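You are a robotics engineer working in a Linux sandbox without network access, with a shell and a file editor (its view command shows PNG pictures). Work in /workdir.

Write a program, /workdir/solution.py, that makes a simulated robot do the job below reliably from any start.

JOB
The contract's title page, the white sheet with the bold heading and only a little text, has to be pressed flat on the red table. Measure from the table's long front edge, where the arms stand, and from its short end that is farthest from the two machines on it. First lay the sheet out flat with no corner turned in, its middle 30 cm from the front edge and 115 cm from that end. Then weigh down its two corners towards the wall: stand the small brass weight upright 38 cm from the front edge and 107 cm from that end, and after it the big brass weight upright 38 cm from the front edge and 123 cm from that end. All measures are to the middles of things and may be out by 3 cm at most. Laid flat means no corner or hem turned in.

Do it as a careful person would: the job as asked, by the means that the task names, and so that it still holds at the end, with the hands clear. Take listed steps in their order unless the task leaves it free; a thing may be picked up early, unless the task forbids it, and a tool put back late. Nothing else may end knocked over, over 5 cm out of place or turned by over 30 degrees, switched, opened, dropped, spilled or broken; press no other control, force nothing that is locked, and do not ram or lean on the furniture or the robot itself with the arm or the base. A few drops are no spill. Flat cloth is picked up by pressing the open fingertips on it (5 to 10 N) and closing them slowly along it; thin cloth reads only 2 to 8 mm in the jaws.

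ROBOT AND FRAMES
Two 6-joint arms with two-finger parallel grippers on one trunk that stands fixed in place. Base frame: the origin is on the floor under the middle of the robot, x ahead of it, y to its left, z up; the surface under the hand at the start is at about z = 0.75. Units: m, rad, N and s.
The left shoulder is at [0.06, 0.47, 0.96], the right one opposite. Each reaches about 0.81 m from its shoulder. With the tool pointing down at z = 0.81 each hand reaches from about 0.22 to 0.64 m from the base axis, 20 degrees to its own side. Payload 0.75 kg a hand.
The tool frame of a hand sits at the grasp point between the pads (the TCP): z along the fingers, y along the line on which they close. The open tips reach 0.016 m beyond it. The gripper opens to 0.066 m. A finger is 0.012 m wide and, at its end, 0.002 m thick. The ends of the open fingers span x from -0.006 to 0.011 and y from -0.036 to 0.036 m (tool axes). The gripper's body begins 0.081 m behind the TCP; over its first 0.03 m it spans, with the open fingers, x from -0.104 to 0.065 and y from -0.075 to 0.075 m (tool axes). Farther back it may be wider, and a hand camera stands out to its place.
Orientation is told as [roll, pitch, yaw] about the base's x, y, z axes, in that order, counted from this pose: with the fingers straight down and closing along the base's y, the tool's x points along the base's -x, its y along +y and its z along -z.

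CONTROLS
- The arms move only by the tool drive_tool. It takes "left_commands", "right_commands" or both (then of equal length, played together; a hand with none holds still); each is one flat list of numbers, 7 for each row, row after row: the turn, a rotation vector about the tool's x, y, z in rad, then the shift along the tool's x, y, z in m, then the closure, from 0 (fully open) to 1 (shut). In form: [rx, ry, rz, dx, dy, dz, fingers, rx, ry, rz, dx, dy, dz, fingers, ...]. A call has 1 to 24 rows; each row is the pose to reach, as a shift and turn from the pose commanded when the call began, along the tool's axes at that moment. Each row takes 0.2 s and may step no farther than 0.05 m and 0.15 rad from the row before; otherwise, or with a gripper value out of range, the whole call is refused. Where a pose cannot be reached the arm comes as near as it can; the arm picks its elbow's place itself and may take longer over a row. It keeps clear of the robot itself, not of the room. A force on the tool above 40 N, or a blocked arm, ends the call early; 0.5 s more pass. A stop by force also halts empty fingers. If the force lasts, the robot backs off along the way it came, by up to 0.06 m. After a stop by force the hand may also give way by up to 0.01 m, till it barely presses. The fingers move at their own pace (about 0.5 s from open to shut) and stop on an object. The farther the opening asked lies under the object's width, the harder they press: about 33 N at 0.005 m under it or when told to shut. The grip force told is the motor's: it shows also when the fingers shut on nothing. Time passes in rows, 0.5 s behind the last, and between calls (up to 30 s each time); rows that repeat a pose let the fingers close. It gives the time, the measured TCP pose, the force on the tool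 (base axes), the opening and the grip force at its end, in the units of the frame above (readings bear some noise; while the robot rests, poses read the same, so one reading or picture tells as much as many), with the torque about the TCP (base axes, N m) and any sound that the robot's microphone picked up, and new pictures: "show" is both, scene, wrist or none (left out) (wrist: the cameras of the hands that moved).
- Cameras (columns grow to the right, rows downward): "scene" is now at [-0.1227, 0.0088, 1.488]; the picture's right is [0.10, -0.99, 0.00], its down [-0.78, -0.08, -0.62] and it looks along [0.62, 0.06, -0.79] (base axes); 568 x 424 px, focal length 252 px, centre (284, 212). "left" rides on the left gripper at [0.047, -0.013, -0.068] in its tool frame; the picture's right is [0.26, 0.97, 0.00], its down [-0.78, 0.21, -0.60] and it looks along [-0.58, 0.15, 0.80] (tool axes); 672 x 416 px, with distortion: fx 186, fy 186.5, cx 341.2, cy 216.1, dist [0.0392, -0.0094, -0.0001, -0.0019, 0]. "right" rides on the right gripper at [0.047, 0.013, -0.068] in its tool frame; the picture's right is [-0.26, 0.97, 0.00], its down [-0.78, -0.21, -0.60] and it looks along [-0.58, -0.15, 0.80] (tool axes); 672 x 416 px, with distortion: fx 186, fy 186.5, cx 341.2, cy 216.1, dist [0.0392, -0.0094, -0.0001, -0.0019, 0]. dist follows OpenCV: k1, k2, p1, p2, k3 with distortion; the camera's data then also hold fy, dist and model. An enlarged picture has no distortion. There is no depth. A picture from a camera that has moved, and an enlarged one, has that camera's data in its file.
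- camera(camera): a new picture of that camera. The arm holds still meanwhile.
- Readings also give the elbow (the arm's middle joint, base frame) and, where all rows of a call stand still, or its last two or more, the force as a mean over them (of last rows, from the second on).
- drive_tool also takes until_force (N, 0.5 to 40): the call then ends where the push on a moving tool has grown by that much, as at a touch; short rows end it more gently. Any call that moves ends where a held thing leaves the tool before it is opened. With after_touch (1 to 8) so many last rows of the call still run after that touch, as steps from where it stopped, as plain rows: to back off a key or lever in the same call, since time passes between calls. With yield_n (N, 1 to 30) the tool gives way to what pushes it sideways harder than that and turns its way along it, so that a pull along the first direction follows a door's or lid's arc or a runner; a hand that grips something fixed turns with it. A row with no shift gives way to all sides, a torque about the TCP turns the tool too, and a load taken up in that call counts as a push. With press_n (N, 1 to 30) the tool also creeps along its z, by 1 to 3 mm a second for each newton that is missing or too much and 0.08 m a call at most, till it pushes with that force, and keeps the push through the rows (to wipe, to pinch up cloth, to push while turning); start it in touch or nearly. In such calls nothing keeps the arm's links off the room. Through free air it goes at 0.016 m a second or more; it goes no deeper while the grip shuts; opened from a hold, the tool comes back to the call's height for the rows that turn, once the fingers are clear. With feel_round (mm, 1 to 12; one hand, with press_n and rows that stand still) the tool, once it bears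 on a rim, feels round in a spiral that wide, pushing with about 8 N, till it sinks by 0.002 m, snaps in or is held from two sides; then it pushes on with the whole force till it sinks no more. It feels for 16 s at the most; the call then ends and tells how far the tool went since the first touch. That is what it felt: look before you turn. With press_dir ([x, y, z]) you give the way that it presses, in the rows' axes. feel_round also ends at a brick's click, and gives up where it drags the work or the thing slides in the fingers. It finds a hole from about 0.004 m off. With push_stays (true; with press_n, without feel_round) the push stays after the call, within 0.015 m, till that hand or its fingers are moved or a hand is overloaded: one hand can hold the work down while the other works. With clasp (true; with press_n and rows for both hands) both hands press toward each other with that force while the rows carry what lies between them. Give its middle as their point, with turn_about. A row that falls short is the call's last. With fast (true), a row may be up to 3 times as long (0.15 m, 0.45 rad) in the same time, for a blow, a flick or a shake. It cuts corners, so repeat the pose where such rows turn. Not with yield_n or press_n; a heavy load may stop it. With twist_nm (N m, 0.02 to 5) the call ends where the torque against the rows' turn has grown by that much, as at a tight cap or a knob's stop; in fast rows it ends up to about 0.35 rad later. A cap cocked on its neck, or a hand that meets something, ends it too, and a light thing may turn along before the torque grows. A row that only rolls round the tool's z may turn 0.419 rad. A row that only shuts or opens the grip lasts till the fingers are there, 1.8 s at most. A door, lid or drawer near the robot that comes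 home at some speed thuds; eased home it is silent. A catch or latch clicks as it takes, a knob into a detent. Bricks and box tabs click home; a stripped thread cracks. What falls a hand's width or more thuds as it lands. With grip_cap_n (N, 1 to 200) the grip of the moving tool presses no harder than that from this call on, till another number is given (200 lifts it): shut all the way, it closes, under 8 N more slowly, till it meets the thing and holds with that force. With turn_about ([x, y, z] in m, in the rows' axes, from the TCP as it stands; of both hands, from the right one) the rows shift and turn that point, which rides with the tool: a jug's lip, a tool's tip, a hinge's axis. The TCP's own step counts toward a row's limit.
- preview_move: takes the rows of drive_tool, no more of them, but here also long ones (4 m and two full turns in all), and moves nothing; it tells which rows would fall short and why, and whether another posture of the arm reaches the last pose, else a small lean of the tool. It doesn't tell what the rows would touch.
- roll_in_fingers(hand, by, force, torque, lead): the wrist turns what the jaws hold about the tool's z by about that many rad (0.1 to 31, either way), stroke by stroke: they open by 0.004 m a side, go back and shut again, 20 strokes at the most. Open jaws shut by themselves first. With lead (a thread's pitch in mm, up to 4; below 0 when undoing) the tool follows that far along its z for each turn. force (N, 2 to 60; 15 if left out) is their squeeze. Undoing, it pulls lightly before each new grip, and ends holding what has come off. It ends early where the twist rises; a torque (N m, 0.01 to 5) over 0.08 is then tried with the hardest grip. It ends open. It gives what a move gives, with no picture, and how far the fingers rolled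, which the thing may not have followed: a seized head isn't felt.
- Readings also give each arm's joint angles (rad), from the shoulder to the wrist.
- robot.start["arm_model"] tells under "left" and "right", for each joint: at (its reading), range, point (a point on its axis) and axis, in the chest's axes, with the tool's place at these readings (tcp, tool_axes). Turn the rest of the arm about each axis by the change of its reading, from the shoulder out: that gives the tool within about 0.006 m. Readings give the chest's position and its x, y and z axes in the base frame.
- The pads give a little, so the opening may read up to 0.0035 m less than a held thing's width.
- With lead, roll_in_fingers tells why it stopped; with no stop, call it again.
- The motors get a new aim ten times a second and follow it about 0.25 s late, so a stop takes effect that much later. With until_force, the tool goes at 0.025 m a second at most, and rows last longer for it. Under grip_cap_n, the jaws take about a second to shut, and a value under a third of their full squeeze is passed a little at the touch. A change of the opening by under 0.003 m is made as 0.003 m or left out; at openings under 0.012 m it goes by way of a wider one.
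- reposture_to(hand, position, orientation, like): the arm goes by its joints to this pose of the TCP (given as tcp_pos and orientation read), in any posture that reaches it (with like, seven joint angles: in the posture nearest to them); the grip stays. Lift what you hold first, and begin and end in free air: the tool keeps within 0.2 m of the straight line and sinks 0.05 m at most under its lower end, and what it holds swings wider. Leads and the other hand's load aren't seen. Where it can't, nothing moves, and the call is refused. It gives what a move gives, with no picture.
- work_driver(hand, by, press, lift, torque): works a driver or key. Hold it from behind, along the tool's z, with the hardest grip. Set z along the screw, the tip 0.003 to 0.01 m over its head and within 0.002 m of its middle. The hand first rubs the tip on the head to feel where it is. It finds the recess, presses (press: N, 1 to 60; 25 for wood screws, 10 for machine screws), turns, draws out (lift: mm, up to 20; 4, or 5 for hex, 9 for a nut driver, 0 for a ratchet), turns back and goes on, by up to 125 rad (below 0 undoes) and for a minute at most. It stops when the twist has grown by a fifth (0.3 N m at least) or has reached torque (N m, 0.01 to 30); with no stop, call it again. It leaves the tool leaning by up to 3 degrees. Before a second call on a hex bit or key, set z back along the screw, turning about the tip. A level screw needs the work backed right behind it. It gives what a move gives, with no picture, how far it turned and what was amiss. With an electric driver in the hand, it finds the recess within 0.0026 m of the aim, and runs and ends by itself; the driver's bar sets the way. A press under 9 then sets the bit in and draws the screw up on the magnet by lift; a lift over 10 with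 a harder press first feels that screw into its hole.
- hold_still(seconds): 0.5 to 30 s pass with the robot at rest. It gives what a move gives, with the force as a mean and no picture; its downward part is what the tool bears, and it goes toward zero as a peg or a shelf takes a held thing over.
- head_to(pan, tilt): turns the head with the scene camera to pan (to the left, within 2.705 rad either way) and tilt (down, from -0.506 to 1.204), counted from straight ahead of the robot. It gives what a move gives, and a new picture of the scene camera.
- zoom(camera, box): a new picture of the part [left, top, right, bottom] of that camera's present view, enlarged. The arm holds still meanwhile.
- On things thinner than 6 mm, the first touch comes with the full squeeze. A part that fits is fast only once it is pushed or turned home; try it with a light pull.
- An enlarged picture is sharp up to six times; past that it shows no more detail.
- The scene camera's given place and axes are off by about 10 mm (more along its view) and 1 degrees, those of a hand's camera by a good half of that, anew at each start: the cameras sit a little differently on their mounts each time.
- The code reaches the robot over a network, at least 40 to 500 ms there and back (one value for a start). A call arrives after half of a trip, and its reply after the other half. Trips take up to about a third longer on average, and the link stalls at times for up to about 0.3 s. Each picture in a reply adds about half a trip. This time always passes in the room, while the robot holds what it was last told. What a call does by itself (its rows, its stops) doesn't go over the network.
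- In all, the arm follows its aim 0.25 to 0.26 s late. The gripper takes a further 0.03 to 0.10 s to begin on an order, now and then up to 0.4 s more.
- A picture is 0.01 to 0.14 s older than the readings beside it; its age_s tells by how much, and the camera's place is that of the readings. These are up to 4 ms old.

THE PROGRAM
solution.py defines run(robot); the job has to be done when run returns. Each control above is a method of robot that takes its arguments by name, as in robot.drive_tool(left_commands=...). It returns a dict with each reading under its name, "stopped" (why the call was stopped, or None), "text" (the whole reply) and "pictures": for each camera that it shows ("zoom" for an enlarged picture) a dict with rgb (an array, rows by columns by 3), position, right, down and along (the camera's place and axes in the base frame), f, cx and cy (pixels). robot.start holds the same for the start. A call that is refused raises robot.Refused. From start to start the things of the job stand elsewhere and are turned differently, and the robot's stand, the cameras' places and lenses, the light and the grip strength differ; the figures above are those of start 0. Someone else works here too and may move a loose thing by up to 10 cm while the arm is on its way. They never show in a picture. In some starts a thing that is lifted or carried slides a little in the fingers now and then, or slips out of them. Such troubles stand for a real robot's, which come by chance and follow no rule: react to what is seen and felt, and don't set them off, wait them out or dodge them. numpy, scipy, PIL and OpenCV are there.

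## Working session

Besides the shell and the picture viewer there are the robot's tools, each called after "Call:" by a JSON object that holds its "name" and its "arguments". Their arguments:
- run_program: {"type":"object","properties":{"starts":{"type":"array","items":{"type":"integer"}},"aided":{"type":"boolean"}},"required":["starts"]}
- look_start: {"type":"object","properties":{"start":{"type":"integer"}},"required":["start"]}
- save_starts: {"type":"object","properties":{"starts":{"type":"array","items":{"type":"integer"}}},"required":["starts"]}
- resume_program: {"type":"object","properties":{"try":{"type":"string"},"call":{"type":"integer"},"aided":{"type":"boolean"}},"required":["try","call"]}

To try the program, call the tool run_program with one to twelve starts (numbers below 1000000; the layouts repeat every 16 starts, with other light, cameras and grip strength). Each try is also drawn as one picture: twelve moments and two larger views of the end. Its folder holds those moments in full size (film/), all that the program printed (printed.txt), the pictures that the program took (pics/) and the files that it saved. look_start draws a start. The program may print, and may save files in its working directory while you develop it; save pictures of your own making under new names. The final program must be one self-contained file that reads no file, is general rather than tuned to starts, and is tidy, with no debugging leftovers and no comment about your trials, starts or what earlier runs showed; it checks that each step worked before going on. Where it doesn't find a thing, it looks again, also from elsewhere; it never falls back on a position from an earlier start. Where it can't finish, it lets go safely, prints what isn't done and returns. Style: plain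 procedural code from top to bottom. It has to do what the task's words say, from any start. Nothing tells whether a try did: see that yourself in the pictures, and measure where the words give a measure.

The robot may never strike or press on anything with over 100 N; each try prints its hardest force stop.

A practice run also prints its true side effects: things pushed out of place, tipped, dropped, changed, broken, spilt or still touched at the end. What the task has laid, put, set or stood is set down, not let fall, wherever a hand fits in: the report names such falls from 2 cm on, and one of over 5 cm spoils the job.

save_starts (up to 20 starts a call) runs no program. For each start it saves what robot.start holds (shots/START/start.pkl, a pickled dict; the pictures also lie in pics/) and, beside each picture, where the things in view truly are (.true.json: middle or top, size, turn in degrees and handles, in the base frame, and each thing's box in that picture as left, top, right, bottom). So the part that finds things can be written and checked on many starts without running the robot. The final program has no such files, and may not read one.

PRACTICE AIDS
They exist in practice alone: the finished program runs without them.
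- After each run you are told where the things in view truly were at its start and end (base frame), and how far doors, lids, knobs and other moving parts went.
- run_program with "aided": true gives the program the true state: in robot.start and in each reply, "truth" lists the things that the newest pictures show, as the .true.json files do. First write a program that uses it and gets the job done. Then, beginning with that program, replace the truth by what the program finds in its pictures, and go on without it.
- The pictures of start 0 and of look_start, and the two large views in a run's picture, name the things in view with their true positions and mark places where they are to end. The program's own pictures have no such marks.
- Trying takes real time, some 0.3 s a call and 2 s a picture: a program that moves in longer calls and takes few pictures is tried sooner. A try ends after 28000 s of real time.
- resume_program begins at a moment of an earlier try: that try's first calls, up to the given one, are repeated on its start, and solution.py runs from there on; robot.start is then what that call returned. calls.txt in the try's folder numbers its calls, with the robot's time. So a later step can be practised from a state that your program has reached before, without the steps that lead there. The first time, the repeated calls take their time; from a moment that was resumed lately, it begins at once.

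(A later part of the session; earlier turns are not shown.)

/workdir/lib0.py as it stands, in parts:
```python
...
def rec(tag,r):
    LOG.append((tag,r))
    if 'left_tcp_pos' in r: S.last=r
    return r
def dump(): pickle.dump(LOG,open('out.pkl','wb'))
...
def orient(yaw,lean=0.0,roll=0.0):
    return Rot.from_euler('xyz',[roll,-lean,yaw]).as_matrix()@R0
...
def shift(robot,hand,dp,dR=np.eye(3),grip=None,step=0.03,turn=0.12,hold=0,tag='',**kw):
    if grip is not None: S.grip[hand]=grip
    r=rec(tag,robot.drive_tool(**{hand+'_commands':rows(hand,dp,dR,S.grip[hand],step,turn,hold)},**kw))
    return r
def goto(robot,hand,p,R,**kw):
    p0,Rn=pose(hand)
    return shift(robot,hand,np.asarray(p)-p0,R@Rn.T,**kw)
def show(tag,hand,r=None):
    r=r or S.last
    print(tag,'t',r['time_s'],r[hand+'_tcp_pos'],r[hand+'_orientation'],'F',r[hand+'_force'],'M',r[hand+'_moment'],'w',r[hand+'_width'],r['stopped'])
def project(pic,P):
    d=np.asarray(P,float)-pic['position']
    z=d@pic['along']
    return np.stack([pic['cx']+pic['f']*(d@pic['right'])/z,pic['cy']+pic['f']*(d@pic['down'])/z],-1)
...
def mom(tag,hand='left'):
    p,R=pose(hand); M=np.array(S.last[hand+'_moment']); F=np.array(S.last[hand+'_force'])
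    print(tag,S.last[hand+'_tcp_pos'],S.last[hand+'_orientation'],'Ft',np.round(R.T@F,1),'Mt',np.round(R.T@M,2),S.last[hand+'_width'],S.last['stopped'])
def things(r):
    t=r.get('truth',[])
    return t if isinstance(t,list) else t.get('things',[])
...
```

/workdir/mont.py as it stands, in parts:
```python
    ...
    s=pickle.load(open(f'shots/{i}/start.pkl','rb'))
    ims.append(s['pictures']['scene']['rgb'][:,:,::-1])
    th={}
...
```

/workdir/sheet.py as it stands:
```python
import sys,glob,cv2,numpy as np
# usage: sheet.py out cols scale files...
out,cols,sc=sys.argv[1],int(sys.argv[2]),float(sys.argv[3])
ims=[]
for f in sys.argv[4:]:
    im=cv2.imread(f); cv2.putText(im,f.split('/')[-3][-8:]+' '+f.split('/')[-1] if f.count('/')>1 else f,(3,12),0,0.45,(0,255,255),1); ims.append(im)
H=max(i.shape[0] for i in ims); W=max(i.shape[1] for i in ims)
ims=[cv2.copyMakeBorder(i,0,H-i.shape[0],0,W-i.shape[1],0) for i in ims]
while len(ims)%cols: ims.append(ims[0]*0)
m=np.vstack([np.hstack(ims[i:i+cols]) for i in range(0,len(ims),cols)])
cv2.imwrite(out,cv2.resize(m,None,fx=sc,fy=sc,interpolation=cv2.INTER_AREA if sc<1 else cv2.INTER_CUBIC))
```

View /workdir/pics/a.png

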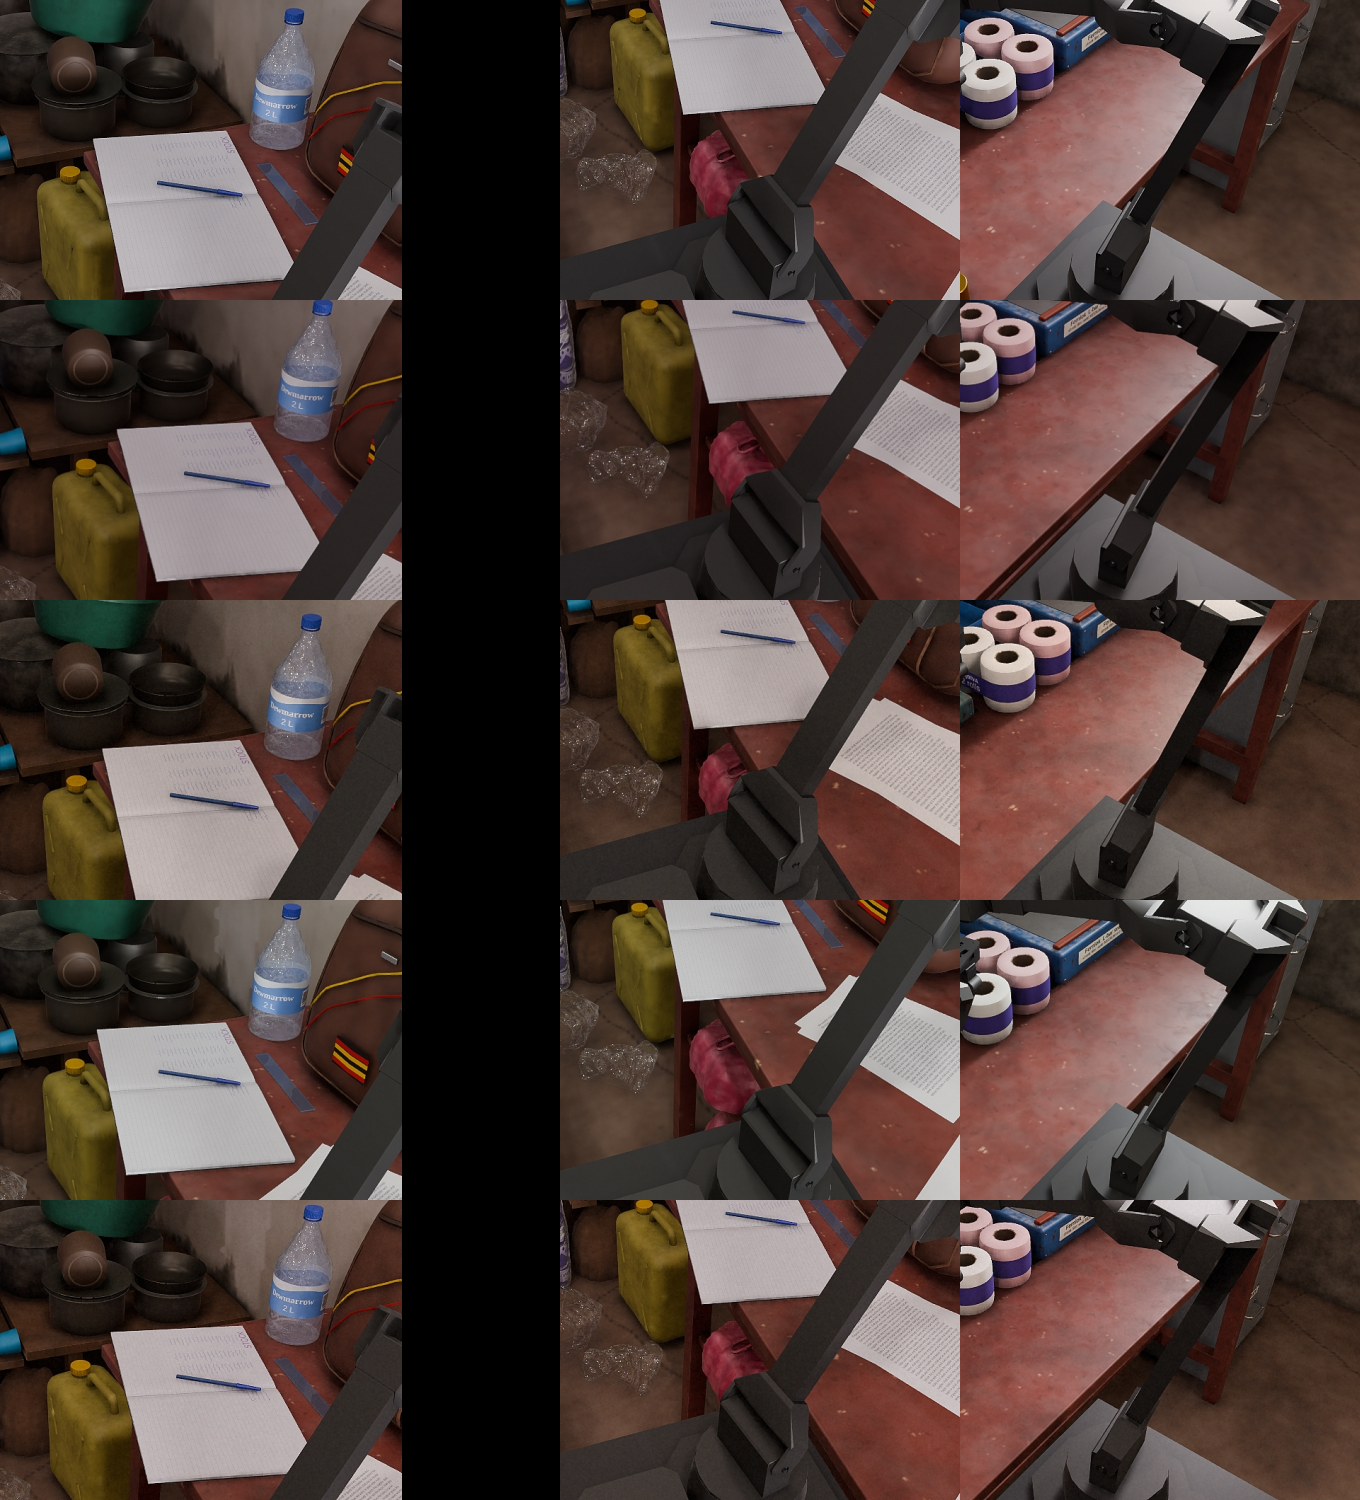

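```bash
cd /workdir
cat > vis.py <<'E'
import cv2
import numpy as np
from scipy.ndimage import gaussian_filter1d, map_coordinates
from scipy.optimize import least_squares
from scipy.spatial.transform import Rotation

TABLE_Z = 0.75
SHEET_HALF = np.array([0.297, 0.210]) / 2
SIDES = np.array([[1.0, 0.0], [0.0, 1.0], [-1.0, 0.0], [0.0, -1.0]])
NO_FIX = np.zeros(7)


def turn2(angle):
    return np.array([[np.cos(angle), -np.sin(angle)], [np.sin(angle), np.cos(angle)]])


def at_height(xy, z=TABLE_Z):
    xy = np.asarray(xy, float)
    return np.concatenate([xy, np.full(xy.shape[:-1] + (1,), z)], -1)


def corrected(picture, fix):
    """The picture with its camera turned, shifted and refocused by fix (given in the camera's axes)."""
    axes = np.array([picture["right"], picture["down"], picture["along"]], float)
    return dict(picture, position=picture["position"] + fix[3:6] @ axes,
                axes=Rotation.from_rotvec(fix[:3]).as_matrix().T @ axes, f=picture["f"] * (1 + fix[6]))


def project(view, points):
    local = (np.asarray(points, float) - view["position"]) @ view["axes"].T
    return local[..., :2] / np.maximum(local[..., 2:], 1e-3) * view["f"] + [view["cx"], view["cy"]]


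def on_plane(view, pixels, z=TABLE_Z):
    rays = at_height((np.asarray(pixels, float) - [view["cx"], view["cy"]]) / view["f"], 1.0) @ view["axes"]
    return (view["position"] + rays * (z - view["position"][2]) / np.minimum(rays[..., 2:], -1e-3))[..., :2]


def colours(view, points):
    """The colours that the view shows at a 2-d array of points; black outside the picture."""
    pixels = (project(view, points) - 0.5).astype(np.float32)
    return cv2.remap(view["rgb"].astype(np.float32), pixels[..., 0], pixels[..., 1], cv2.INTER_LINEAR)


def grid(xs, ys):
    return np.stack(np.meshgrid(xs, ys, indexing="ij"), -1)


def is_red(rgb):
    return (rgb[..., 0] > 1.22 * rgb[..., 1]) & (rgb[..., 0] > 35)


def sheet_points(sheet, local):
    return sheet[:2] + np.asarray(local) @ turn2(sheet[2]).T


def sheet_corners(sheet):
    return sheet_points(sheet, SHEET_HALF * [[1, 1], [-1, 1], [-1, -1], [1, -1]])


def sheet_candidates(view):
    """Poses (x, y, angle) of the page-sized white patches on the table, best first."""
    cell = 0.005
    xs, ys = np.arange(-0.05, 1.0, cell), np.arange(-0.8, 1.1, cell)
    top = colours(view, at_height(grid(xs, ys)))
    red = is_red(top)
    if not red.any():
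        return []
    white = ~red & (top[..., 1] > 1.7 * np.median(top[..., 1][red]))
    offsets = grid(np.arange(-42, 43) * cell, np.arange(-42, 43) * cell)
    best, best_angle = np.full(red.shape, -9.0), np.zeros(red.shape)
    for angle in np.radians(np.arange(-90, 90, 3)):
        outside = (np.abs(offsets @ turn2(angle)) - SHEET_HALF).max(-1)
        inner = np.float32(outside < -0.002)
        rim = np.float32((outside > 0.004) & (outside < 0.02))
        score = (cv2.filter2D(np.float32(white) - np.float32(red), -1, inner / inner.sum())
                 - 0.5 * cv2.filter2D(np.float32(white), -1, rim / rim.sum()))
        best_angle[score > best] = angle
        best = np.maximum(best, score)
    found = []
    while len(found) < 4 and best.max() > 0.55:
        i, j = np.unravel_index(best.argmax(), best.shape)
        found.append(np.array([xs[i], ys[j], best_angle[i, j]]))
        best[np.linalg.norm(grid(xs, ys) - found[-1][:2], axis=-1) < 0.12] = -9
    return found


def ink_figures(view, sheet):
    local = grid(np.arange(-0.135, 0.135, 0.001), np.arange(-0.092, 0.092, 0.001))
    grey = colours(view, at_height(sheet_points(sheet, local)))[..., 1]
    paper = cv2.morphologyEx(cv2.GaussianBlur(grey, (0, 0), 1), cv2.MORPH_CLOSE, np.ones((13, 13)))
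    ink = cv2.GaussianBlur(1 - grey / np.maximum(paper, 1), (0, 0), 4)
    blank = np.percentile(ink, 10)
    return np.mean(ink > blank + 0.03), np.percentile(ink, 99) - blank


def sheet_edge_pixels(view, sheet, reach):
    """Pixels where white paper meets the red table along the sheet's four sides, and the side of each."""
    steps = np.linspace(-reach, reach, 81)
    pixels, sides = [], []
    for side, normal in enumerate(SIDES):
        tangent = normal[::-1]
        feet = normal * SHEET_HALF + np.linspace(-0.92, 0.92, 30)[:, None] * tangent * SHEET_HALF
        points = at_height(sheet_points(sheet, feet[:, None] + steps[:, None] * normal))
        for line, rgb in zip(points, colours(view, points)):
            inner, outer = np.median(rgb[:10], 0), np.median(rgb[-10:], 0)
            if is_red(inner) or not is_red(outer) or inner[1] < 1.3 * outer[1]:
                continue
            above = rgb[:, 1] - (inner[1] + outer[1]) / 2
            falls = np.flatnonzero((above[:-1] > 0) & (above[1:] <= 0))
            if len(falls) == 1:
                k = falls[0]
                pixels.append(project(view, line[k] + (line[k + 1] - line[k]) * above[k] / (above[k] - above[k + 1])))
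                sides.append(side)
    return np.reshape(pixels, (-1, 2)), np.array(sides, int)


def edge_misses(view, sheet, pixels, sides):
    local = (on_plane(view, pixels) - sheet[:2]) @ turn2(sheet[2])
    return (local * SIDES[sides]).sum(1) - np.abs(SIDES[sides]) @ SHEET_HALF


def fit_sheet(view, sheet, reaches=(0.02, 0.008)):
    """The sheet's pose refined on its edges, and those edges; None if too little of them shows."""
    for reach in reaches:
        pixels, sides = sheet_edge_pixels(view, sheet, reach)
        if min(np.sum(sides % 2 == 0), np.sum(sides % 2 == 1)) < 10:
            return None
        sheet = least_squares(lambda pose: edge_misses(view, pose, pixels, sides), sheet,
                              loss="soft_l1", f_scale=0.002).x
    return sheet, pixels, sides


def calibrate(sightings, sheet):
    """The mount error of the head camera that makes all sightings agree on one A4 sheet."""
    spread = np.array([0.02, 0.02, 0.02, 0.01, 0.01, 0.02, FP])

    def misses(unknown):
        fix, pose, wobbles = unknown[:7], unknown[7:10], unknown[10:].reshape(-1, 3)
        parts = [fix / spread, wobbles.ravel() / WOB]
        for (picture, pixels, sides), wobble in zip(sightings, wobbles):
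            parts.append(edge_misses(corrected(picture, fix + np.pad(wobble, (0, 4))), pose, pixels, sides) / 0.0005)
        return np.concatenate(parts)

    result = least_squares(misses, np.concatenate([NO_FIX, sheet, np.zeros(3 * len(sightings))]), loss="soft_l1", x_scale=0.01)
    return result.x[:7], result.x[7:10], result
FP=0.01;WOB=0.0002
E
cat > t1.py <<'E'
import pickle,time,vis
from vis import *
np.set_printoptions(precision=4,suppress=True,linewidth=200)
FIX={}
for s in [0,2,5,8,9,12,13,14,17,22]:
    L=dict(pickle.load(open(f'runs/009_start{s}/out.pkl','rb')))
    T=L['start']['truth']; T=T if isinstance(T,list) else T['things']
    c=np.array([t for t in T if 'title' in t['name']][0]['centre'])
    t=time.time(); v=corrected(L['head0']['pictures']['scene'],NO_FIX); cands=sheet_candidates(v)
    sh=min(cands,key=lambda p:np.linalg.norm(p[:2]-c[:2]))
    S=[]
    for k in [0,1,3,4,5,6]:
        if 'sheet%d'%k not in L: continue
        p=L['sheet%d'%k]['pictures']['zoom']; r=fit_sheet(corrected(p,NO_FIX),sh,(0.04,0.015,0.008))
        if r is None: print('  no',k); continue
        S.append((p,r[1],r[2]))
    fix,pose,res=calibrate(S,sh); FIX[s]=fix
    mis=np.concatenate([edge_misses(corrected(p,fix),pose,a,b) for p,a,b in S])
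    print(s,len(cands),[len(x[1]) for x in S],'fix',fix,'err',pose[:2]-c[:2],'%.2f'%np.degrees(pose[2]),'mad %.2fmm'%(np.median(np.abs(mis))*1e3),'wob %.5f'%res.x[10:].std(),np.round(ink_figures(corrected(S[0][0],fix),pose),2),'%.1fs'%(time.time()-t))
    if s==0:
        J=res.jac; print('sd',np.sqrt(np.diag(np.linalg.inv(J.T@J)))[:10])
pickle.dump(FIX,open('fix.pkl','wb'))
E
python3 t1.py
```

```text
0 4 [104, 100, 104, 100, 96, 103] fix [-0.0099 -0.0032  0.0034  0.0026  0.0016  0.0083 -0.0005] err [-0.0001  0.0003] 27.99 mad 0.12mm wob 0.00006 [0.22 0.14] 0.8s
sd [0.0004 0.0003 0.0003 0.0003 0.0004 0.0007 0.0009 0.0002 0.0002 0.0005]
2 2 [92, 97, 89, 85, 72, 90] fix [-0.0114  0.0005 -0.0029 -0.0048  0.0091  0.015  -0.0014] err [-0.0004 -0.0011] 27.99 mad 0.11mm wob 0.00009 [0.2  0.12] 0.8s
5 4 [103, 100, 100, 96, 91, 100] fix [-0.0049  0.0042 -0.0169  0.001  -0.0057 -0.0069 -0.0003] err [-0.0001 -0.0012] 27.99 mad 0.12mm wob 0.00007 [0.22 0.14] 0.8s
  no 3
8 2 [103, 101, 72, 80, 103] fix [-0.003  -0.0064  0.0052  0.0017  0.0148  0.0058 -0.0002] err [-0.0018 -0.0008] 27.99 mad 0.10mm wob 0.00005 [0.22 0.13] 0.7s
9 4 [100, 98, 102, 99, 95, 99] fix [-0.0038 -0.0061  0.0045 -0.0002  0.0011  0.0001 -0.0004] err [-0.0017  0.0003] 27.99 mad 0.18mm wob 0.00014 [0.17 0.09] 0.8s
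  no 5
12 4 [84, 83, 103, 82, 83] fix [-0.0108 -0.0043 -0.0001 -0.0115 -0.0048  0.0238 -0.0007] err [-0.0007 -0.0008] 27.99 mad 0.11mm wob 0.00005 [0.21 0.13] 0.7s
13 2 [90, 88, 112, 110, 97, 89] fix [-0.0165  0.0076 -0.0064 -0.001  -0.0017  0.0037 -0.0004] err [-0.0006  0.0003] 28.00 mad 0.12mm wob 0.00005 [0.21 0.14] 0.9s
14 4 [103, 100, 100, 85, 93, 102] fix [-0.0068  0.0025 -0.0214  0.0043 -0.0038  0.0016 -0.0001] err [-0.0007 -0.0015] 27.99 mad 0.15mm wob 0.00012 [0.2  0.11] 0.8s
17 4 [103, 100, 101, 98, 94, 101] fix [ 0.0018  0.0091 -0.0121  0.0075  0.0021  0.0066 -0.0003] err [-0.0005 -0.0009] 28.00 mad 0.18mm wob 0.00016 [0.21 0.11] 0.8s
22 4 [100, 99, 99, 99, 95, 100] fix [ 0.0029  0.0116  0.0103  0.0083 -0.0006  0.01   -0.0005] err [-0.0018 -0.0008] 27.98 mad 0.13mm wob 0.00006 [0.2  0.13] 0.7s
```

```bash
cd /workdir; cat > t2.py <<'E'
import pickle,time,vis
from vis import *
FIX=pickle.load(open('fix.pkl','rb'))
rows=[]
for s in [0,2,8,12,17]:
    L=dict(pickle.load(open(f'runs/009_start{s}/out.pkl','rb')))
    T=L['start']['truth']; T=T if isinstance(T,list) else T['things']
    c=np.array([t for t in T if 'title' in t['name']][0]['centre']); fx,ey=c[0]-0.17,c[1]+0.98
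    ims=[]
    for k,xs,ys in [('end',np.arange(0.5,-0.1,-0.002),np.arange(0.2,-0.2,-0.002)+ey),('left',np.arange(0.2,-0.1,-0.001),np.arange(1.0,0.55,-0.001)),('right',np.arange(0.2,-0.1,-0.001),np.arange(-0.4,-1.4,-0.002))]:
        v=corrected(L[k]['pictures']['zoom'],FIX[s])
        im=np.uint8(np.clip(colours(v,at_height(grid(xs+fx,ys)))*1.5,0,255))[:,:,::-1].copy()
        i=np.argmin(np.abs(xs)); im[i,::25]=(0,255,0)
        if k=='end': im[::15,100]=(0,255,0)
        ims.append(im[:300])
    rows.append(np.hstack(ims)[40:])
cv2.imwrite('pics/a.png',np.vstack(rows))
E
python3 t2.py
```

```text
(no output)
```

View /workdir/pics/a.png

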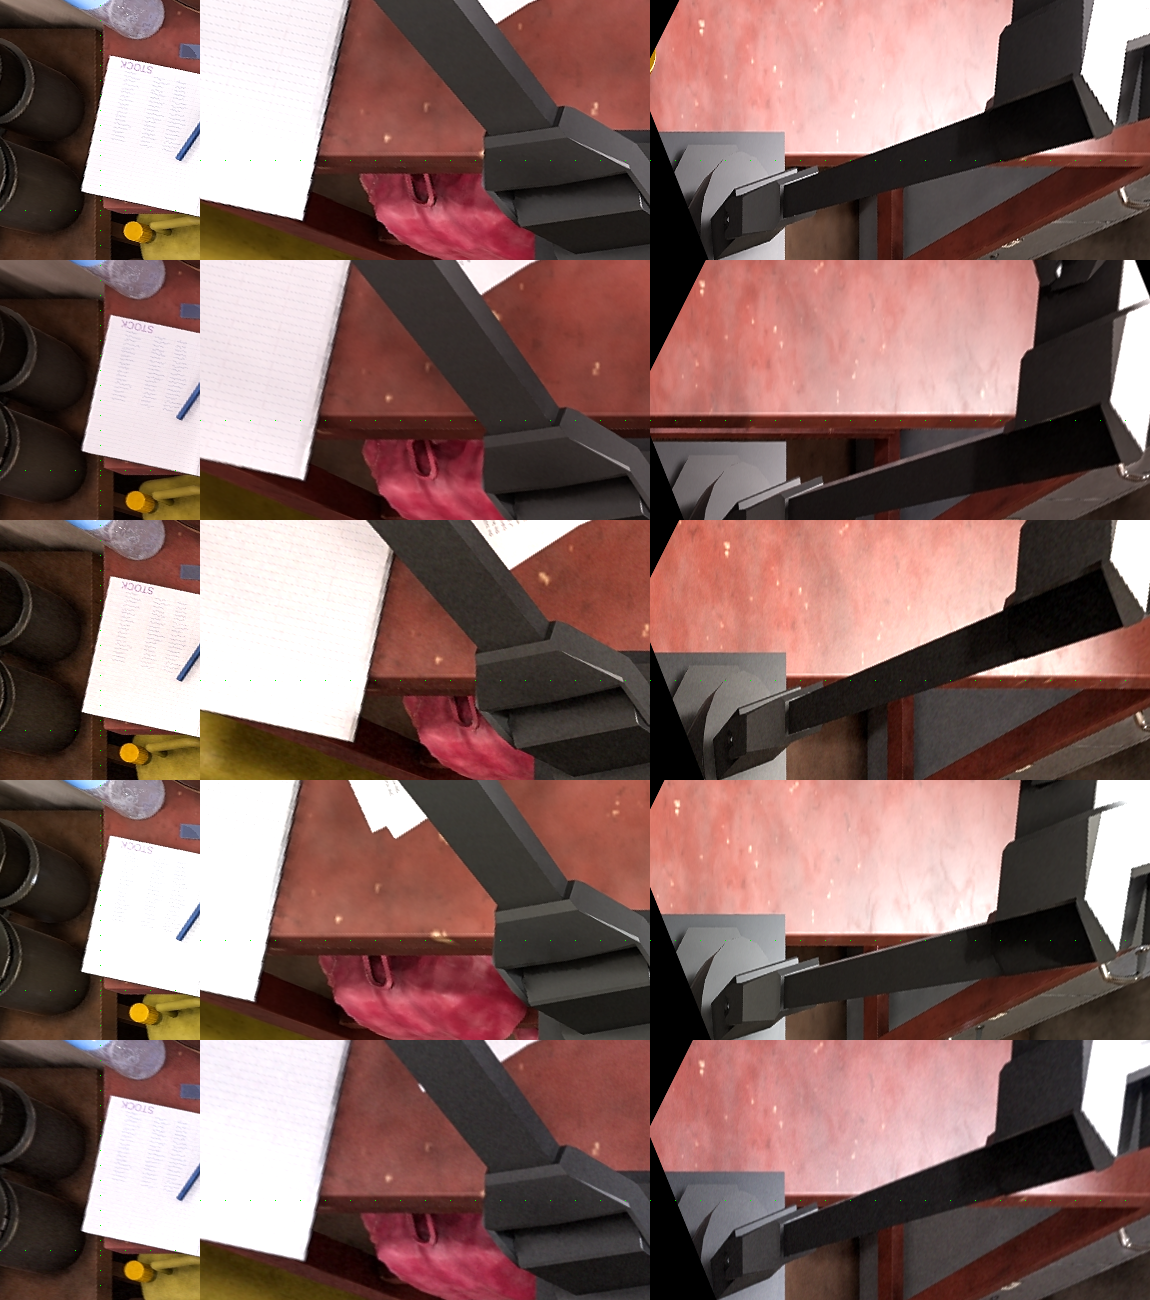

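```bash
cd /workdir; python3 - <<'E'
import re
s=open('vis.py').read()
a=s.index('def calibrate(')
s=s[:a]+'''def calibrate(sightings, sheet):
    """The head camera's mount error that makes all sightings agree on one A4 sheet, and the typical misfit."""
    def misses(unknown):
        return np.concatenate([edge_misses(corrected(picture, unknown[:6]), unknown[6:], pixels, sides)
                               for picture, pixels, sides in sightings])

    best = least_squares(lambda unknown: np.append(misses(unknown) / 0.0005, unknown[:6] / 0.02),
                         np.append(NO_FIX, sheet), loss="soft_l1", x_scale=0.01).x
    return best[:6], np.percentile(np.abs(misses(best)), 75)


def band(image, first, last):
    """The mean of the rows from first to last (both counted from each row) of an image."""
    return np.mean([np.roll(image, -k, 0) for k in range(first, last + 1)], 0)


def find_front_edge(views):
    """The table's front edge as (x at y = 0, angle): the line where the lit top meets the darker red face."""
    xs, ys = np.arange(0.0, 0.5, 0.001), np.arange(-1.4, 1.2, 0.005)
    votes = np.zeros((len(xs), len(ys)))
    for view in views:
        top = colours(view, at_height(grid(xs, ys)))
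        inner, outer, deep = band(top, 1, 4), band(top, -4, -1), band(top, 10, 25)
        drop = np.log((inner[..., 1] + 1) / (outer[..., 1] + 1))
        is_top = (deep[..., 0] > 1.08 * deep[..., 1]) & (np.abs(np.log((inner[..., 1] + 1) / (deep[..., 1] + 1))) < 0.25)
        peak = (drop >= np.roll(drop, 1, 0)) & (drop >= np.roll(drop, -1, 0))
        votes += is_top & is_red(outer) & (drop > 0.15) & peak
    rows, columns = np.nonzero(votes)
    x, y = xs[rows], ys[columns]
    best, on_line = 0, None
    for slope in np.arange(-0.25, 0.25, 0.002):
        bins = np.round((x - slope * y + 0.5) / 0.001).astype(int)
        left, right = (np.convolve(np.bincount(bins[side], minlength=1500), np.ones(5), "same") for side in (y > 0, y <= 0))
        score = np.sqrt(left * right)
        if score.max() > best:
            best, on_line = score.max(), np.abs(bins - score.argmax()) <= 2
    if best < 20:
        return None
    slope, offset = np.polyfit(y[on_line], x[on_line], 1)
    print('   front',best,on_line.sum())
    return offset - EDGE_ROUNDING, -np.arctan(slope)


def find_table_end(view, front):
    """How far along the front edge, from y = 0, the red top ends at the left; None if that doesn't show."""
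    across, along = np.arange(0.01, 0.65, 0.002), np.arange(0.8, 1.9, 0.002)
    points = [front[0], 0.0] + grid(along, across)[..., ::-1] @ turn2(front[1]).T
    top = cv2.blur(colours(view, at_height(points)), (3, 1))
    inner, outer = band(top, -6, -2), band(top, 2, 6)
    redness = top[..., 0] - top[..., 1]
    step = band(redness, -3, -1) - band(redness, 1, 3)
    typical = np.median(redness[is_red(top) & (redness > 20)])
    votes = ((step > 0.35 * typical) & (inner[..., 0] > 1.4 * inner[..., 1]) & (outer[..., 1] < 0.85 * inner[..., 1])
             & (outer[..., 0] > 5))
    score = (votes * step).sum(1) / typical
    return along,score,top
EDGE_ROUNDING=0.006
'''
s=s.replace('NO_FIX = np.zeros(7)','NO_FIX = np.zeros(6)').replace(', f=picture["f"] * (1 + fix[6]))',')').replace('turned, shifted and refocused','turned and shifted')
open('vis.py','w').write(s)
E
cat > t3.py <<'E'
import pickle,time,vis
from vis import *
from scipy.signal import find_peaks
np.set_printoptions(precision=4,suppress=True,linewidth=200)
FIX={}
for s in [0,2,5,8,9,12,13,14,17,22]:
    L=dict(pickle.load(open(f'runs/009_start{s}/out.pkl','rb')))
    T=L['start']['truth']; T=T if isinstance(T,list) else T['things']
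    c=np.array([t for t in T if 'title' in t['name']][0]['centre']); fx,ey=c[0]-0.17,c[1]+0.98
    t=time.time(); v=corrected(L['head0']['pictures']['scene'],NO_FIX); cands=sheet_candidates(v)
    sh=min(cands,key=lambda p:np.linalg.norm(p[:2]-c[:2]))
    S=[]
    for k in [0,1,4,5]:
        if 'sheet%d'%k not in L: continue
        p=L['sheet%d'%k]['pictures']['zoom']; r=fit_sheet(corrected(p,NO_FIX),sh,(0.04,0.015,0.008))
        if r is None: continue
        S.append((p,r[1],r[2]))
    fix,mis=calibrate(S,sh); FIX[s]=fix
    V={k:corrected(L[k]['pictures']['zoom'],fix) for k in ['left','right','end']}
    fr=find_front_edge([V['left'],V['right']])
    al,sc,top=find_table_end(V['end'],fr)
    pk=find_peaks(sc,distance=8)[0]; pk=pk[np.argsort(-sc[pk])][:3]
    print(s,len(S),'mis %.2f'%(mis*1e3),'front err %.4f %.2fdeg'%(fr[0]-fx,np.degrees(fr[1])),'end',al[pk]-ey,sc[pk].round(1),'%.1fs'%(time.time()-t))
pickle.dump(FIX,open('fix.pkl','wb'))
E
python3 t3.py
```

```text
   front 37.76241517699841 77
0 4 mis 0.21 front err -0.0015 0.01deg end [-0.006 -0.212 -0.174] [25.8  2.7  1.7] 0.7s
   front 89.48742928478838 199
2 4 mis 0.20 front err -0.0020 0.00deg end [-0.008  0.56  -0.212] [19.   5.8  3.5] 0.6s
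   front 42.89522117905443 86
5 4 mis 0.21 front err -0.0010 0.02deg end [-0.008 -0.21  -0.174] [20.   2.6  2.3] 0.6s
   front 38.06573262134856 90
8 4 mis 0.18 front err -0.0030 0.01deg end [-0.006  0.564  0.046] [24.4  4.2  3.4] 0.6s
   front 36.51027252705737 74
9 4 mis 0.26 front err -0.0032 -0.02deg end [-0.008 -0.174 -0.216] [23.2  2.6  2.1] 0.6s
   front 48.342527861087284 98
12 3 mis 0.18 front err -0.0015 0.04deg end [-0.008 -0.212 -0.168] [20.5  2.9  1.6] 0.6s
   front 90.33271832508971 196
13 4 mis 0.19 front err -0.0020 -0.00deg end [-0.006  0.566  0.03 ] [29.5  8.3  2. ] 0.6s
   front 30.757112998459398 65
14 4 mis 0.19 front err -0.0020 -0.01deg end [-0.008 -0.354 -0.392] [30.9  1.2  0.8] 0.6s
   front 41.42463035441596 85
17 4 mis 0.23 front err -0.0020 -0.02deg end [-0.008 -0.214 -0.18 ] [25.3  4.   2.8] 0.6s
   front 44.54211490264017 94
22 4 mis 0.20 front err -0.0031 -0.01deg end [-0.008 -0.46  -0.214] [27.5  3.   2.4] 0.6s
```

```bash
cd /workdir
cat > t4.py <<'E'
import pickle
from vis import *
FIX=pickle.load(open('fix.pkl','rb'))
# deck front edge: back-project at several heights from different head poses
L=dict(pickle.load(open('runs/009_start0/out.pkl','rb')))
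for k in ['sheet0','sheet1','sheet3','sheet4','sheet5']:
    v=corrected(L[k]['pictures']['zoom'],FIX[0])
    xs=np.arange(0.17,0.27,0.0002); top=colours(v,at_height(grid(xs,np.arange(0.2,0.25,0.002)))).mean(1)
    red=top[:,0]-top[:,1]; i=np.argmax(red>(red[-20:].mean()+red[40:60].mean())/2)
    p=v['position']; print(k,p.round(4),round(xs[i],4),[round(p[0]+(xs[i]-p[0])*(p[2]-z)/(p[2]-0.75),4) for z in (0.8,0.82,0.84,0.86,0.88,0.9)])
ims=[]
for s in [0,2,5,8,9,12,13,14,17,22]:
    L=dict(pickle.load(open(f'runs/009_start{s}/out.pkl','rb')))
    v=corrected(L['weights']['pictures']['zoom'],FIX[s])
    for t in L['start']['truth']:
        if 'weight' in t['name']:
            u=project(v,t['centre']).astype(int)
            ims.append(cv2.resize(cv2.getRectSubPix(v['rgb'],(70,70),tuple(map(float,u)))[:,:,::-1],(140,140)))
cv2.imwrite('pics/a.png',np.vstack([np.hstack(ims[:10]),np.hstack(ims[10:20])]))
E
python3 t4.py
```

```text
sheet0 [-0.1184  0.0062  1.4811] 0.2148 [np.float64(0.192), np.float64(0.1829), np.float64(0.1738), np.float64(0.1647), np.float64(0.1556), np.float64(0.1464)]
sheet1 [-0.1455 -0.0288  1.4615] 0.2192 [np.float64(0.1936), np.float64(0.1833), np.float64(0.1731), np.float64(0.1628), np.float64(0.1526), np.float64(0.1423)]
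sheet3 [-0.1128  0.061   1.5272] 0.2124 [np.float64(0.1915), np.float64(0.1831), np.float64(0.1747), np.float64(0.1664), np.float64(0.158), np.float64(0.1496)]
sheet4 [-0.1706  0.1004  1.5109] 0.219 [np.float64(0.1934), np.float64(0.1832), np.float64(0.1729), np.float64(0.1627), np.float64(0.1524), np.float64(0.1422)]
sheet5 [-0.2064  0.068   1.4616] 0.2276 [np.float64(0.1971), np.float64(0.1849), np.float64(0.1727), np.float64(0.1605), np.float64(0.1483), np.float64(0.1361)]
```

View /workdir/pics/a.png

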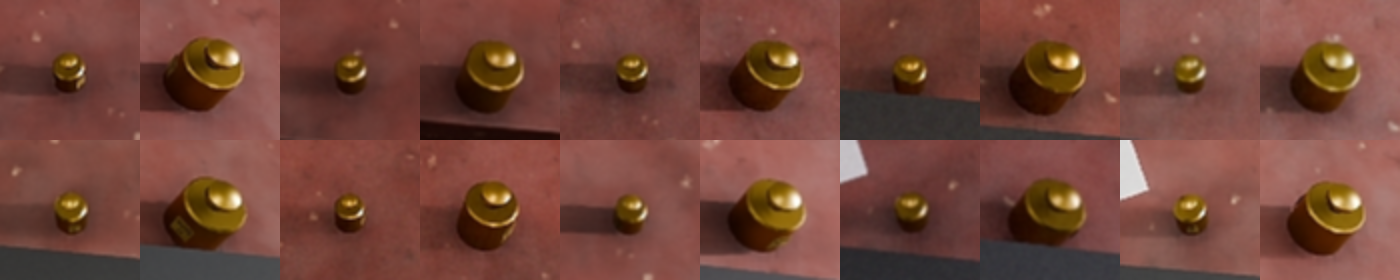

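```bash
cd /workdir
cat lib0.py > solution.py; cat >> solution.py <<'E'
def run(robot):
    rec('start',robot.start)
    goto(robot,'right',[0.33,-0.42,1.02],orient(0.2))
    goto(robot,'left',[0.3,0.1,0.9],orient(-0.5))
    p,R=pose('left')
    f=open('prev.txt','w')
    for grip in (0.0,0.35):
      for x in (0.21,0.23,0.25):
        for yaw in (20,0,-30,-60,-90,-120,-160):
            for lean in (-0.2,0,0.2):
                Rt=orient(np.radians(yaw),lean); w=Rot.from_matrix(R.T@Rt).as_rotvec()
                out=[]
                for z in (0.9,0.81,0.80,0.79,0.78,0.77): out+=[*w,*(R.T@(np.array([x,0.1,z])-p)),grip]
                try: t=robot.preview_move(left_commands=[float(a) for a in out])['text']
                except robot.Refused as e: t='REF '+str(e)
                f.write(f'{grip} {x} {yaw} {lean} | {t!r}\n')
    f.close()
E
```

```text
(no output)
```

Call:
{"name": "run_program", "arguments": {"starts": [1]}}

```text
start 1: the program ran to its end; ended at 15 s after 128 calls; force stops 0; side effects: none; picture: runs/010_start1/film.png
truly, at the start (base frame, m): title contract sheet middle [0.36, 0.34, 0.75], its own corners [[0.54, 0.317, 0.75], [0.442, 0.502, 0.75], [0.18, 0.363, 0.75], [0.278, 0.178, 0.75]], 100% lying open; hundred gram weight middle [0.243, 0.135, 0.767], turned 146.0 degrees; half kilo weight middle [0.229, -0.312, 0.779], turned -17.0 degrees; plain toilet roll middle [0.55, -0.04, 0.799], turned -150.0 degrees; plain toilet roll middle [0.54, -0.16, 0.799], turned 0.0 degrees
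truly, at the end (base frame, m): title contract sheet middle [0.36, 0.34, 0.75], its own corners [[0.54, 0.317, 0.75], [0.442, 0.502, 0.75], [0.18, 0.363, 0.75], [0.278, 0.178, 0.75]], 100% lying open; hundred gram weight middle [0.243, 0.135, 0.767], turned 146.0 degrees; half kilo weight middle [0.229, -0.312, 0.779], turned -17.0 degrees; plain toilet roll middle [0.55, -0.04, 0.799], turned -150.0 degrees; roll wrapper crank middle [0.596, -0.575, 0.923], turned to 0.0 degrees (shut 0.0, open 360.0); plain toilet roll middle [0.54, -0.16, 0.799], turned 0.0 degrees; roll wrapper turntable middle [0.64, -0.39, 0.807], turned to 0.0 degrees (shut 0.0, open 360.0); plain toilet roll middle [0.67, -0.045, 0.799], turned -80.0 degrees; banded twin pack middle [0.58, -0.725, 0.799], turned 0.0 degrees
truly, parts that move: roll wrapper crank turns from 0 (shut) to 360 (open) degrees: 0 at the start, 0 to 0 on the way, 0 at the end; roll wrapper turntable turns from 0 (shut) to 360 (open) degrees: 0 at the start, 0 to 0 on the way, 0 at the end
```

```bash
cd /workdir; f=$(ls -d runs/*_start1 | tail -1)/prev.txt; sed -n '5p;14p;50p' $f | cut -c1-700; cut -d'|' -f2 $f | sed 's/[0-9.]\+/N/g' | cut -c1-200| sort | uniq -c | sort -rn | head
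```

```text
0.0 0.21 0 0 | 'every row is in reach'
0.0 0.21 -90 0 | "left hand would fall short: row 2, 3, 4, 5, 6 (row 2: the arm would meet the robot's body; short by 0.036 m and 0.0 rad; no clear posture reaches the last pose from here)"
0.0 0.25 -30 0 | 'every row is in reach'
     64  'every row is in reach'
     16  "left hand would fall short: row N, N, N, N, N (row N: the arm would meet the robot's body; short by N m and N rad; no clear posture reaches the last pose from here)"
     12  "left hand would fall short: row N, N, N, N, N (row N: the arm would meet the robot's body; short by N m and N rad; no clear posture reaches the last pose from here; it does with the tool turned by [
     10  "left hand would fall short: row N, N, N, N (row N: the arm would meet the robot's body; short by N m and N rad; no clear posture reaches the last pose from here; it does with the tool turned by [N, 
      8  "left hand would fall short: row N, N, N (row N: the arm would meet the robot's body; short by N m and N rad; no clear posture reaches the last pose from here; it does with the tool turned by [-N, N,
      6  "left hand would fall short: row N, N, N, N (row N: the arm would meet the robot's body; short by N m and N rad; no clear posture reaches the last pose from here; it does with the tool turned by [-N,
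      4  "left hand would fall short: row N (row N: the arm would meet the robot's body; short by N m and N rad; no clear posture reaches the last pose from here; it does with the tool turned by [-N, N, -N] r
      2  "left hand would fall short: row N, N (row N: the arm would meet the robot's body; short by N m and N rad; no clear posture reaches the last pose from here; it does with the tool turned by [N, N, -N]
      2  "left hand would fall short: row N, N (row N: the arm would meet the robot's body; short by N m and N rad; no clear posture reaches the last pose from here; it does with the tool turned by [-N, N, N]
      2  "left hand would fall short: row N (row N: the arm would meet the robot's body; short by N m and N rad; another posture of the arm reaches the last pose)"
```

```bash
cd /workdir; f=$(ls -d runs/*_start1 | tail -1)/prev.txt; python3 - $f <<'E'
import sys,re
D={}
for l in open(sys.argv[1]):
    a,t=l.split('|',1); g,x,yaw,lean=a.split()
    m=re.search(r'short by ([0-9.]+) m',t); r=re.search(r'row (\d)',t)
    D.setdefault((g,x,lean),[]).append('   ok  ' if 'every' in t else f'r{r.group(1)}:{float(m.group(1))*1000:3.0f} ')
print('yaw                20      0     -30    -60    -90   -120   -160')
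for k,v in D.items(): print('%-16s'%' '.join(k),''.join(v))
E
```

```text
yaw                20      0     -30    -60    -90   -120   -160
0.0 0.21 -0.2    r5:  4    ok  r3: 12 r2: 39 r2: 35 r2: 29 r2:  4 
0.0 0.21 0       r4: 10    ok  r2: 11 r2: 41 r2: 36 r2: 29 r3:  4 
0.0 0.21 0.2     r2:  4 r4:  5 r2: 17 r2: 42 r2: 38 r2: 29 r6:  6 
0.0 0.23 -0.2       ok     ok     ok  r4:  7 r3:  6 r3: 12    ok  
0.0 0.23 0          ok     ok     ok  r3: 10 r3:  4 r3:  4    ok  
0.0 0.23 0.2     r6:  6 r6:  6 r4:  9 r2:  7 r3:  7 r5: 12    ok  
0.0 0.25 -0.2       ok     ok     ok     ok     ok     ok     ok  
0.0 0.25 0          ok     ok     ok     ok     ok     ok     ok  
0.0 0.25 0.2        ok     ok     ok     ok     ok     ok     ok  
0.35 0.21 -0.2   r5:  4    ok  r3: 12 r2: 39 r2: 35 r2: 29 r2:  4 
0.35 0.21 0      r4: 10    ok  r2: 11 r2: 41 r2: 36 r2: 29 r3:  4 
0.35 0.21 0.2    r2:  4 r4:  5 r2: 17 r2: 42 r2: 38 r2: 29 r6:  6 
0.35 0.23 -0.2      ok     ok     ok  r4:  7 r3:  6 r3: 12    ok  
0.35 0.23 0         ok     ok     ok  r3: 10 r3:  4 r3:  4    ok  
0.35 0.23 0.2    r6:  6 r6:  6 r4:  9 r2:  7 r3:  7 r5: 12    ok  
0.35 0.25 -0.2      ok     ok     ok     ok     ok     ok     ok  
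0.35 0.25 0         ok     ok     ok     ok     ok     ok     ok  
0.35 0.25 0.2       ok     ok     ok     ok     ok     ok     ok  
```

```bash
cd /workdir
cat >> lib0.py <<'E'
SH={'left':np.array([0.06,0.47]),'right':np.array([0.06,-0.47])}
def az(hand,xy): d=np.asarray(xy)[:2]-SH[hand]; return np.arctan2(d[1],d[0])
def flipped(yaw,lean): return orient(yaw,lean)@Rot.from_euler('z',np.pi).as_matrix()
def wt(r,name):
    for t in things(r):
        if name in t['name']: return np.array(t['centre']),t['tilt']
    return None,None
def spin(robot,hand,ang):
    n=int(np.ceil(abs(ang)/0.3)); out=[]
    for i in range(1,n+1): out+=[0,0,ang*i/n,0,0,0,S.grip[hand]]
    rec('spin',robot.drive_tool(**{hand+'_commands':[float(a) for a in out]}))
E
cat lib0.py > solution.py; cat >> solution.py <<'E'
def carry(robot,hand,name,src,dst,yaw0,yaw1,lean,zg,via=None):
    tag=hand+name[:4]
    R=flipped(yaw0,lean)
    goto(robot,hand,[*src,zg+0.12],R,grip=0)
    for dz in (0.09,0.06,0.03,0.0):
        r=goto(robot,hand,[*src,zg+dz],R,step=0.012,show='wrist',tag=tag+'_h%.2f'%dz); mom('%s dz %.2f'%(tag,dz),hand)
    r=shift(robot,hand,[0,0,0],grip=1.0,hold=2,show='wrist',tag=tag+'_shut'); mom('shut',hand); print('   ',src,wt(r,name),r[hand+'_gripper_force'])
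    r=shift(robot,hand,[0,0,0.04],step=0.008,show='wrist',tag=tag+'_lift'); mom('lift',hand); print('   ',wt(r,name))
    R=flipped(yaw1,lean)
    if via is not None: goto(robot,hand,[*via,zg+0.03],flipped(az(hand,via),lean),step=0.015)
    r=goto(robot,hand,[*dst,zg+0.03],R,step=0.015); mom('over',hand)
    r=goto(robot,hand,[*dst,zg+0.015],R,step=0.005,show='wrist',tag=tag+'_over'); mom('over2',hand); print('   ',wt(r,name))
    goto(robot,hand,[*dst,zg+0.008],R,step=0.005,hold=2); mom('low',hand)
    for i in range(5):
        shift(robot,hand,[0,0,-0.003],hold=2); mom('  down',hand)
    r=shift(robot,hand,[0,0,0],grip=0.0,hold=2,show='wrist',tag=tag+'_open'); mom('open',hand); print('   ',dst,wt(r,name))
    r=shift(robot,hand,[0,0,0.12],step=0.012,show='both',tag=tag+'_up'); mom('up',hand); print('   ',wt(r,name))
def run(robot):
    rec('start',robot.start)
    c=np.array([t for t in things(robot.start) if 'title' in t['name']][0]['centre'])[:2]
    g=c+[0.13,-0.17]; small=wt(robot.start,'hundred')[0][:2]; big=wt(robot.start,'half')[0][:2]
    goto(robot,'right',[0.33,-0.40,1.0],orient(0.0)); spin(robot,'right',-np.pi)
    goto(robot,'left',[0.33,0.2,1.0],orient(-0.3)); spin(robot,'left',np.pi)
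    lean=lambda h,p: float(np.arcsin(max(0,np.linalg.norm(p-SH[h])-0.57)/0.2))
    gs,gb=g+[0.08,0.08],g+[0.08,-0.08]
    carry(robot,'left','hundred',small,gs,0,az('left',gs),lean('left',gs),0.772)
    goto(robot,'left',[0.4,0.4,1.0],flipped(-0.3,0))
    relay=np.array([g[0]-0.17,-0.02])
    carry(robot,'right','half',big,relay,0,az('right',relay),0,0.778)
    goto(robot,'right',[0.33,-0.40,1.0],flipped(0.2,0))
    r=robot.camera(camera='scene'); big=wt(r,'half')[0][:2]
    carry(robot,'left','half',big,gb,az('left',big),az('left',gb),lean('left',gb),0.776,via=gb-[0.14,0])
    dump()
E
```

```text
(no output)
```

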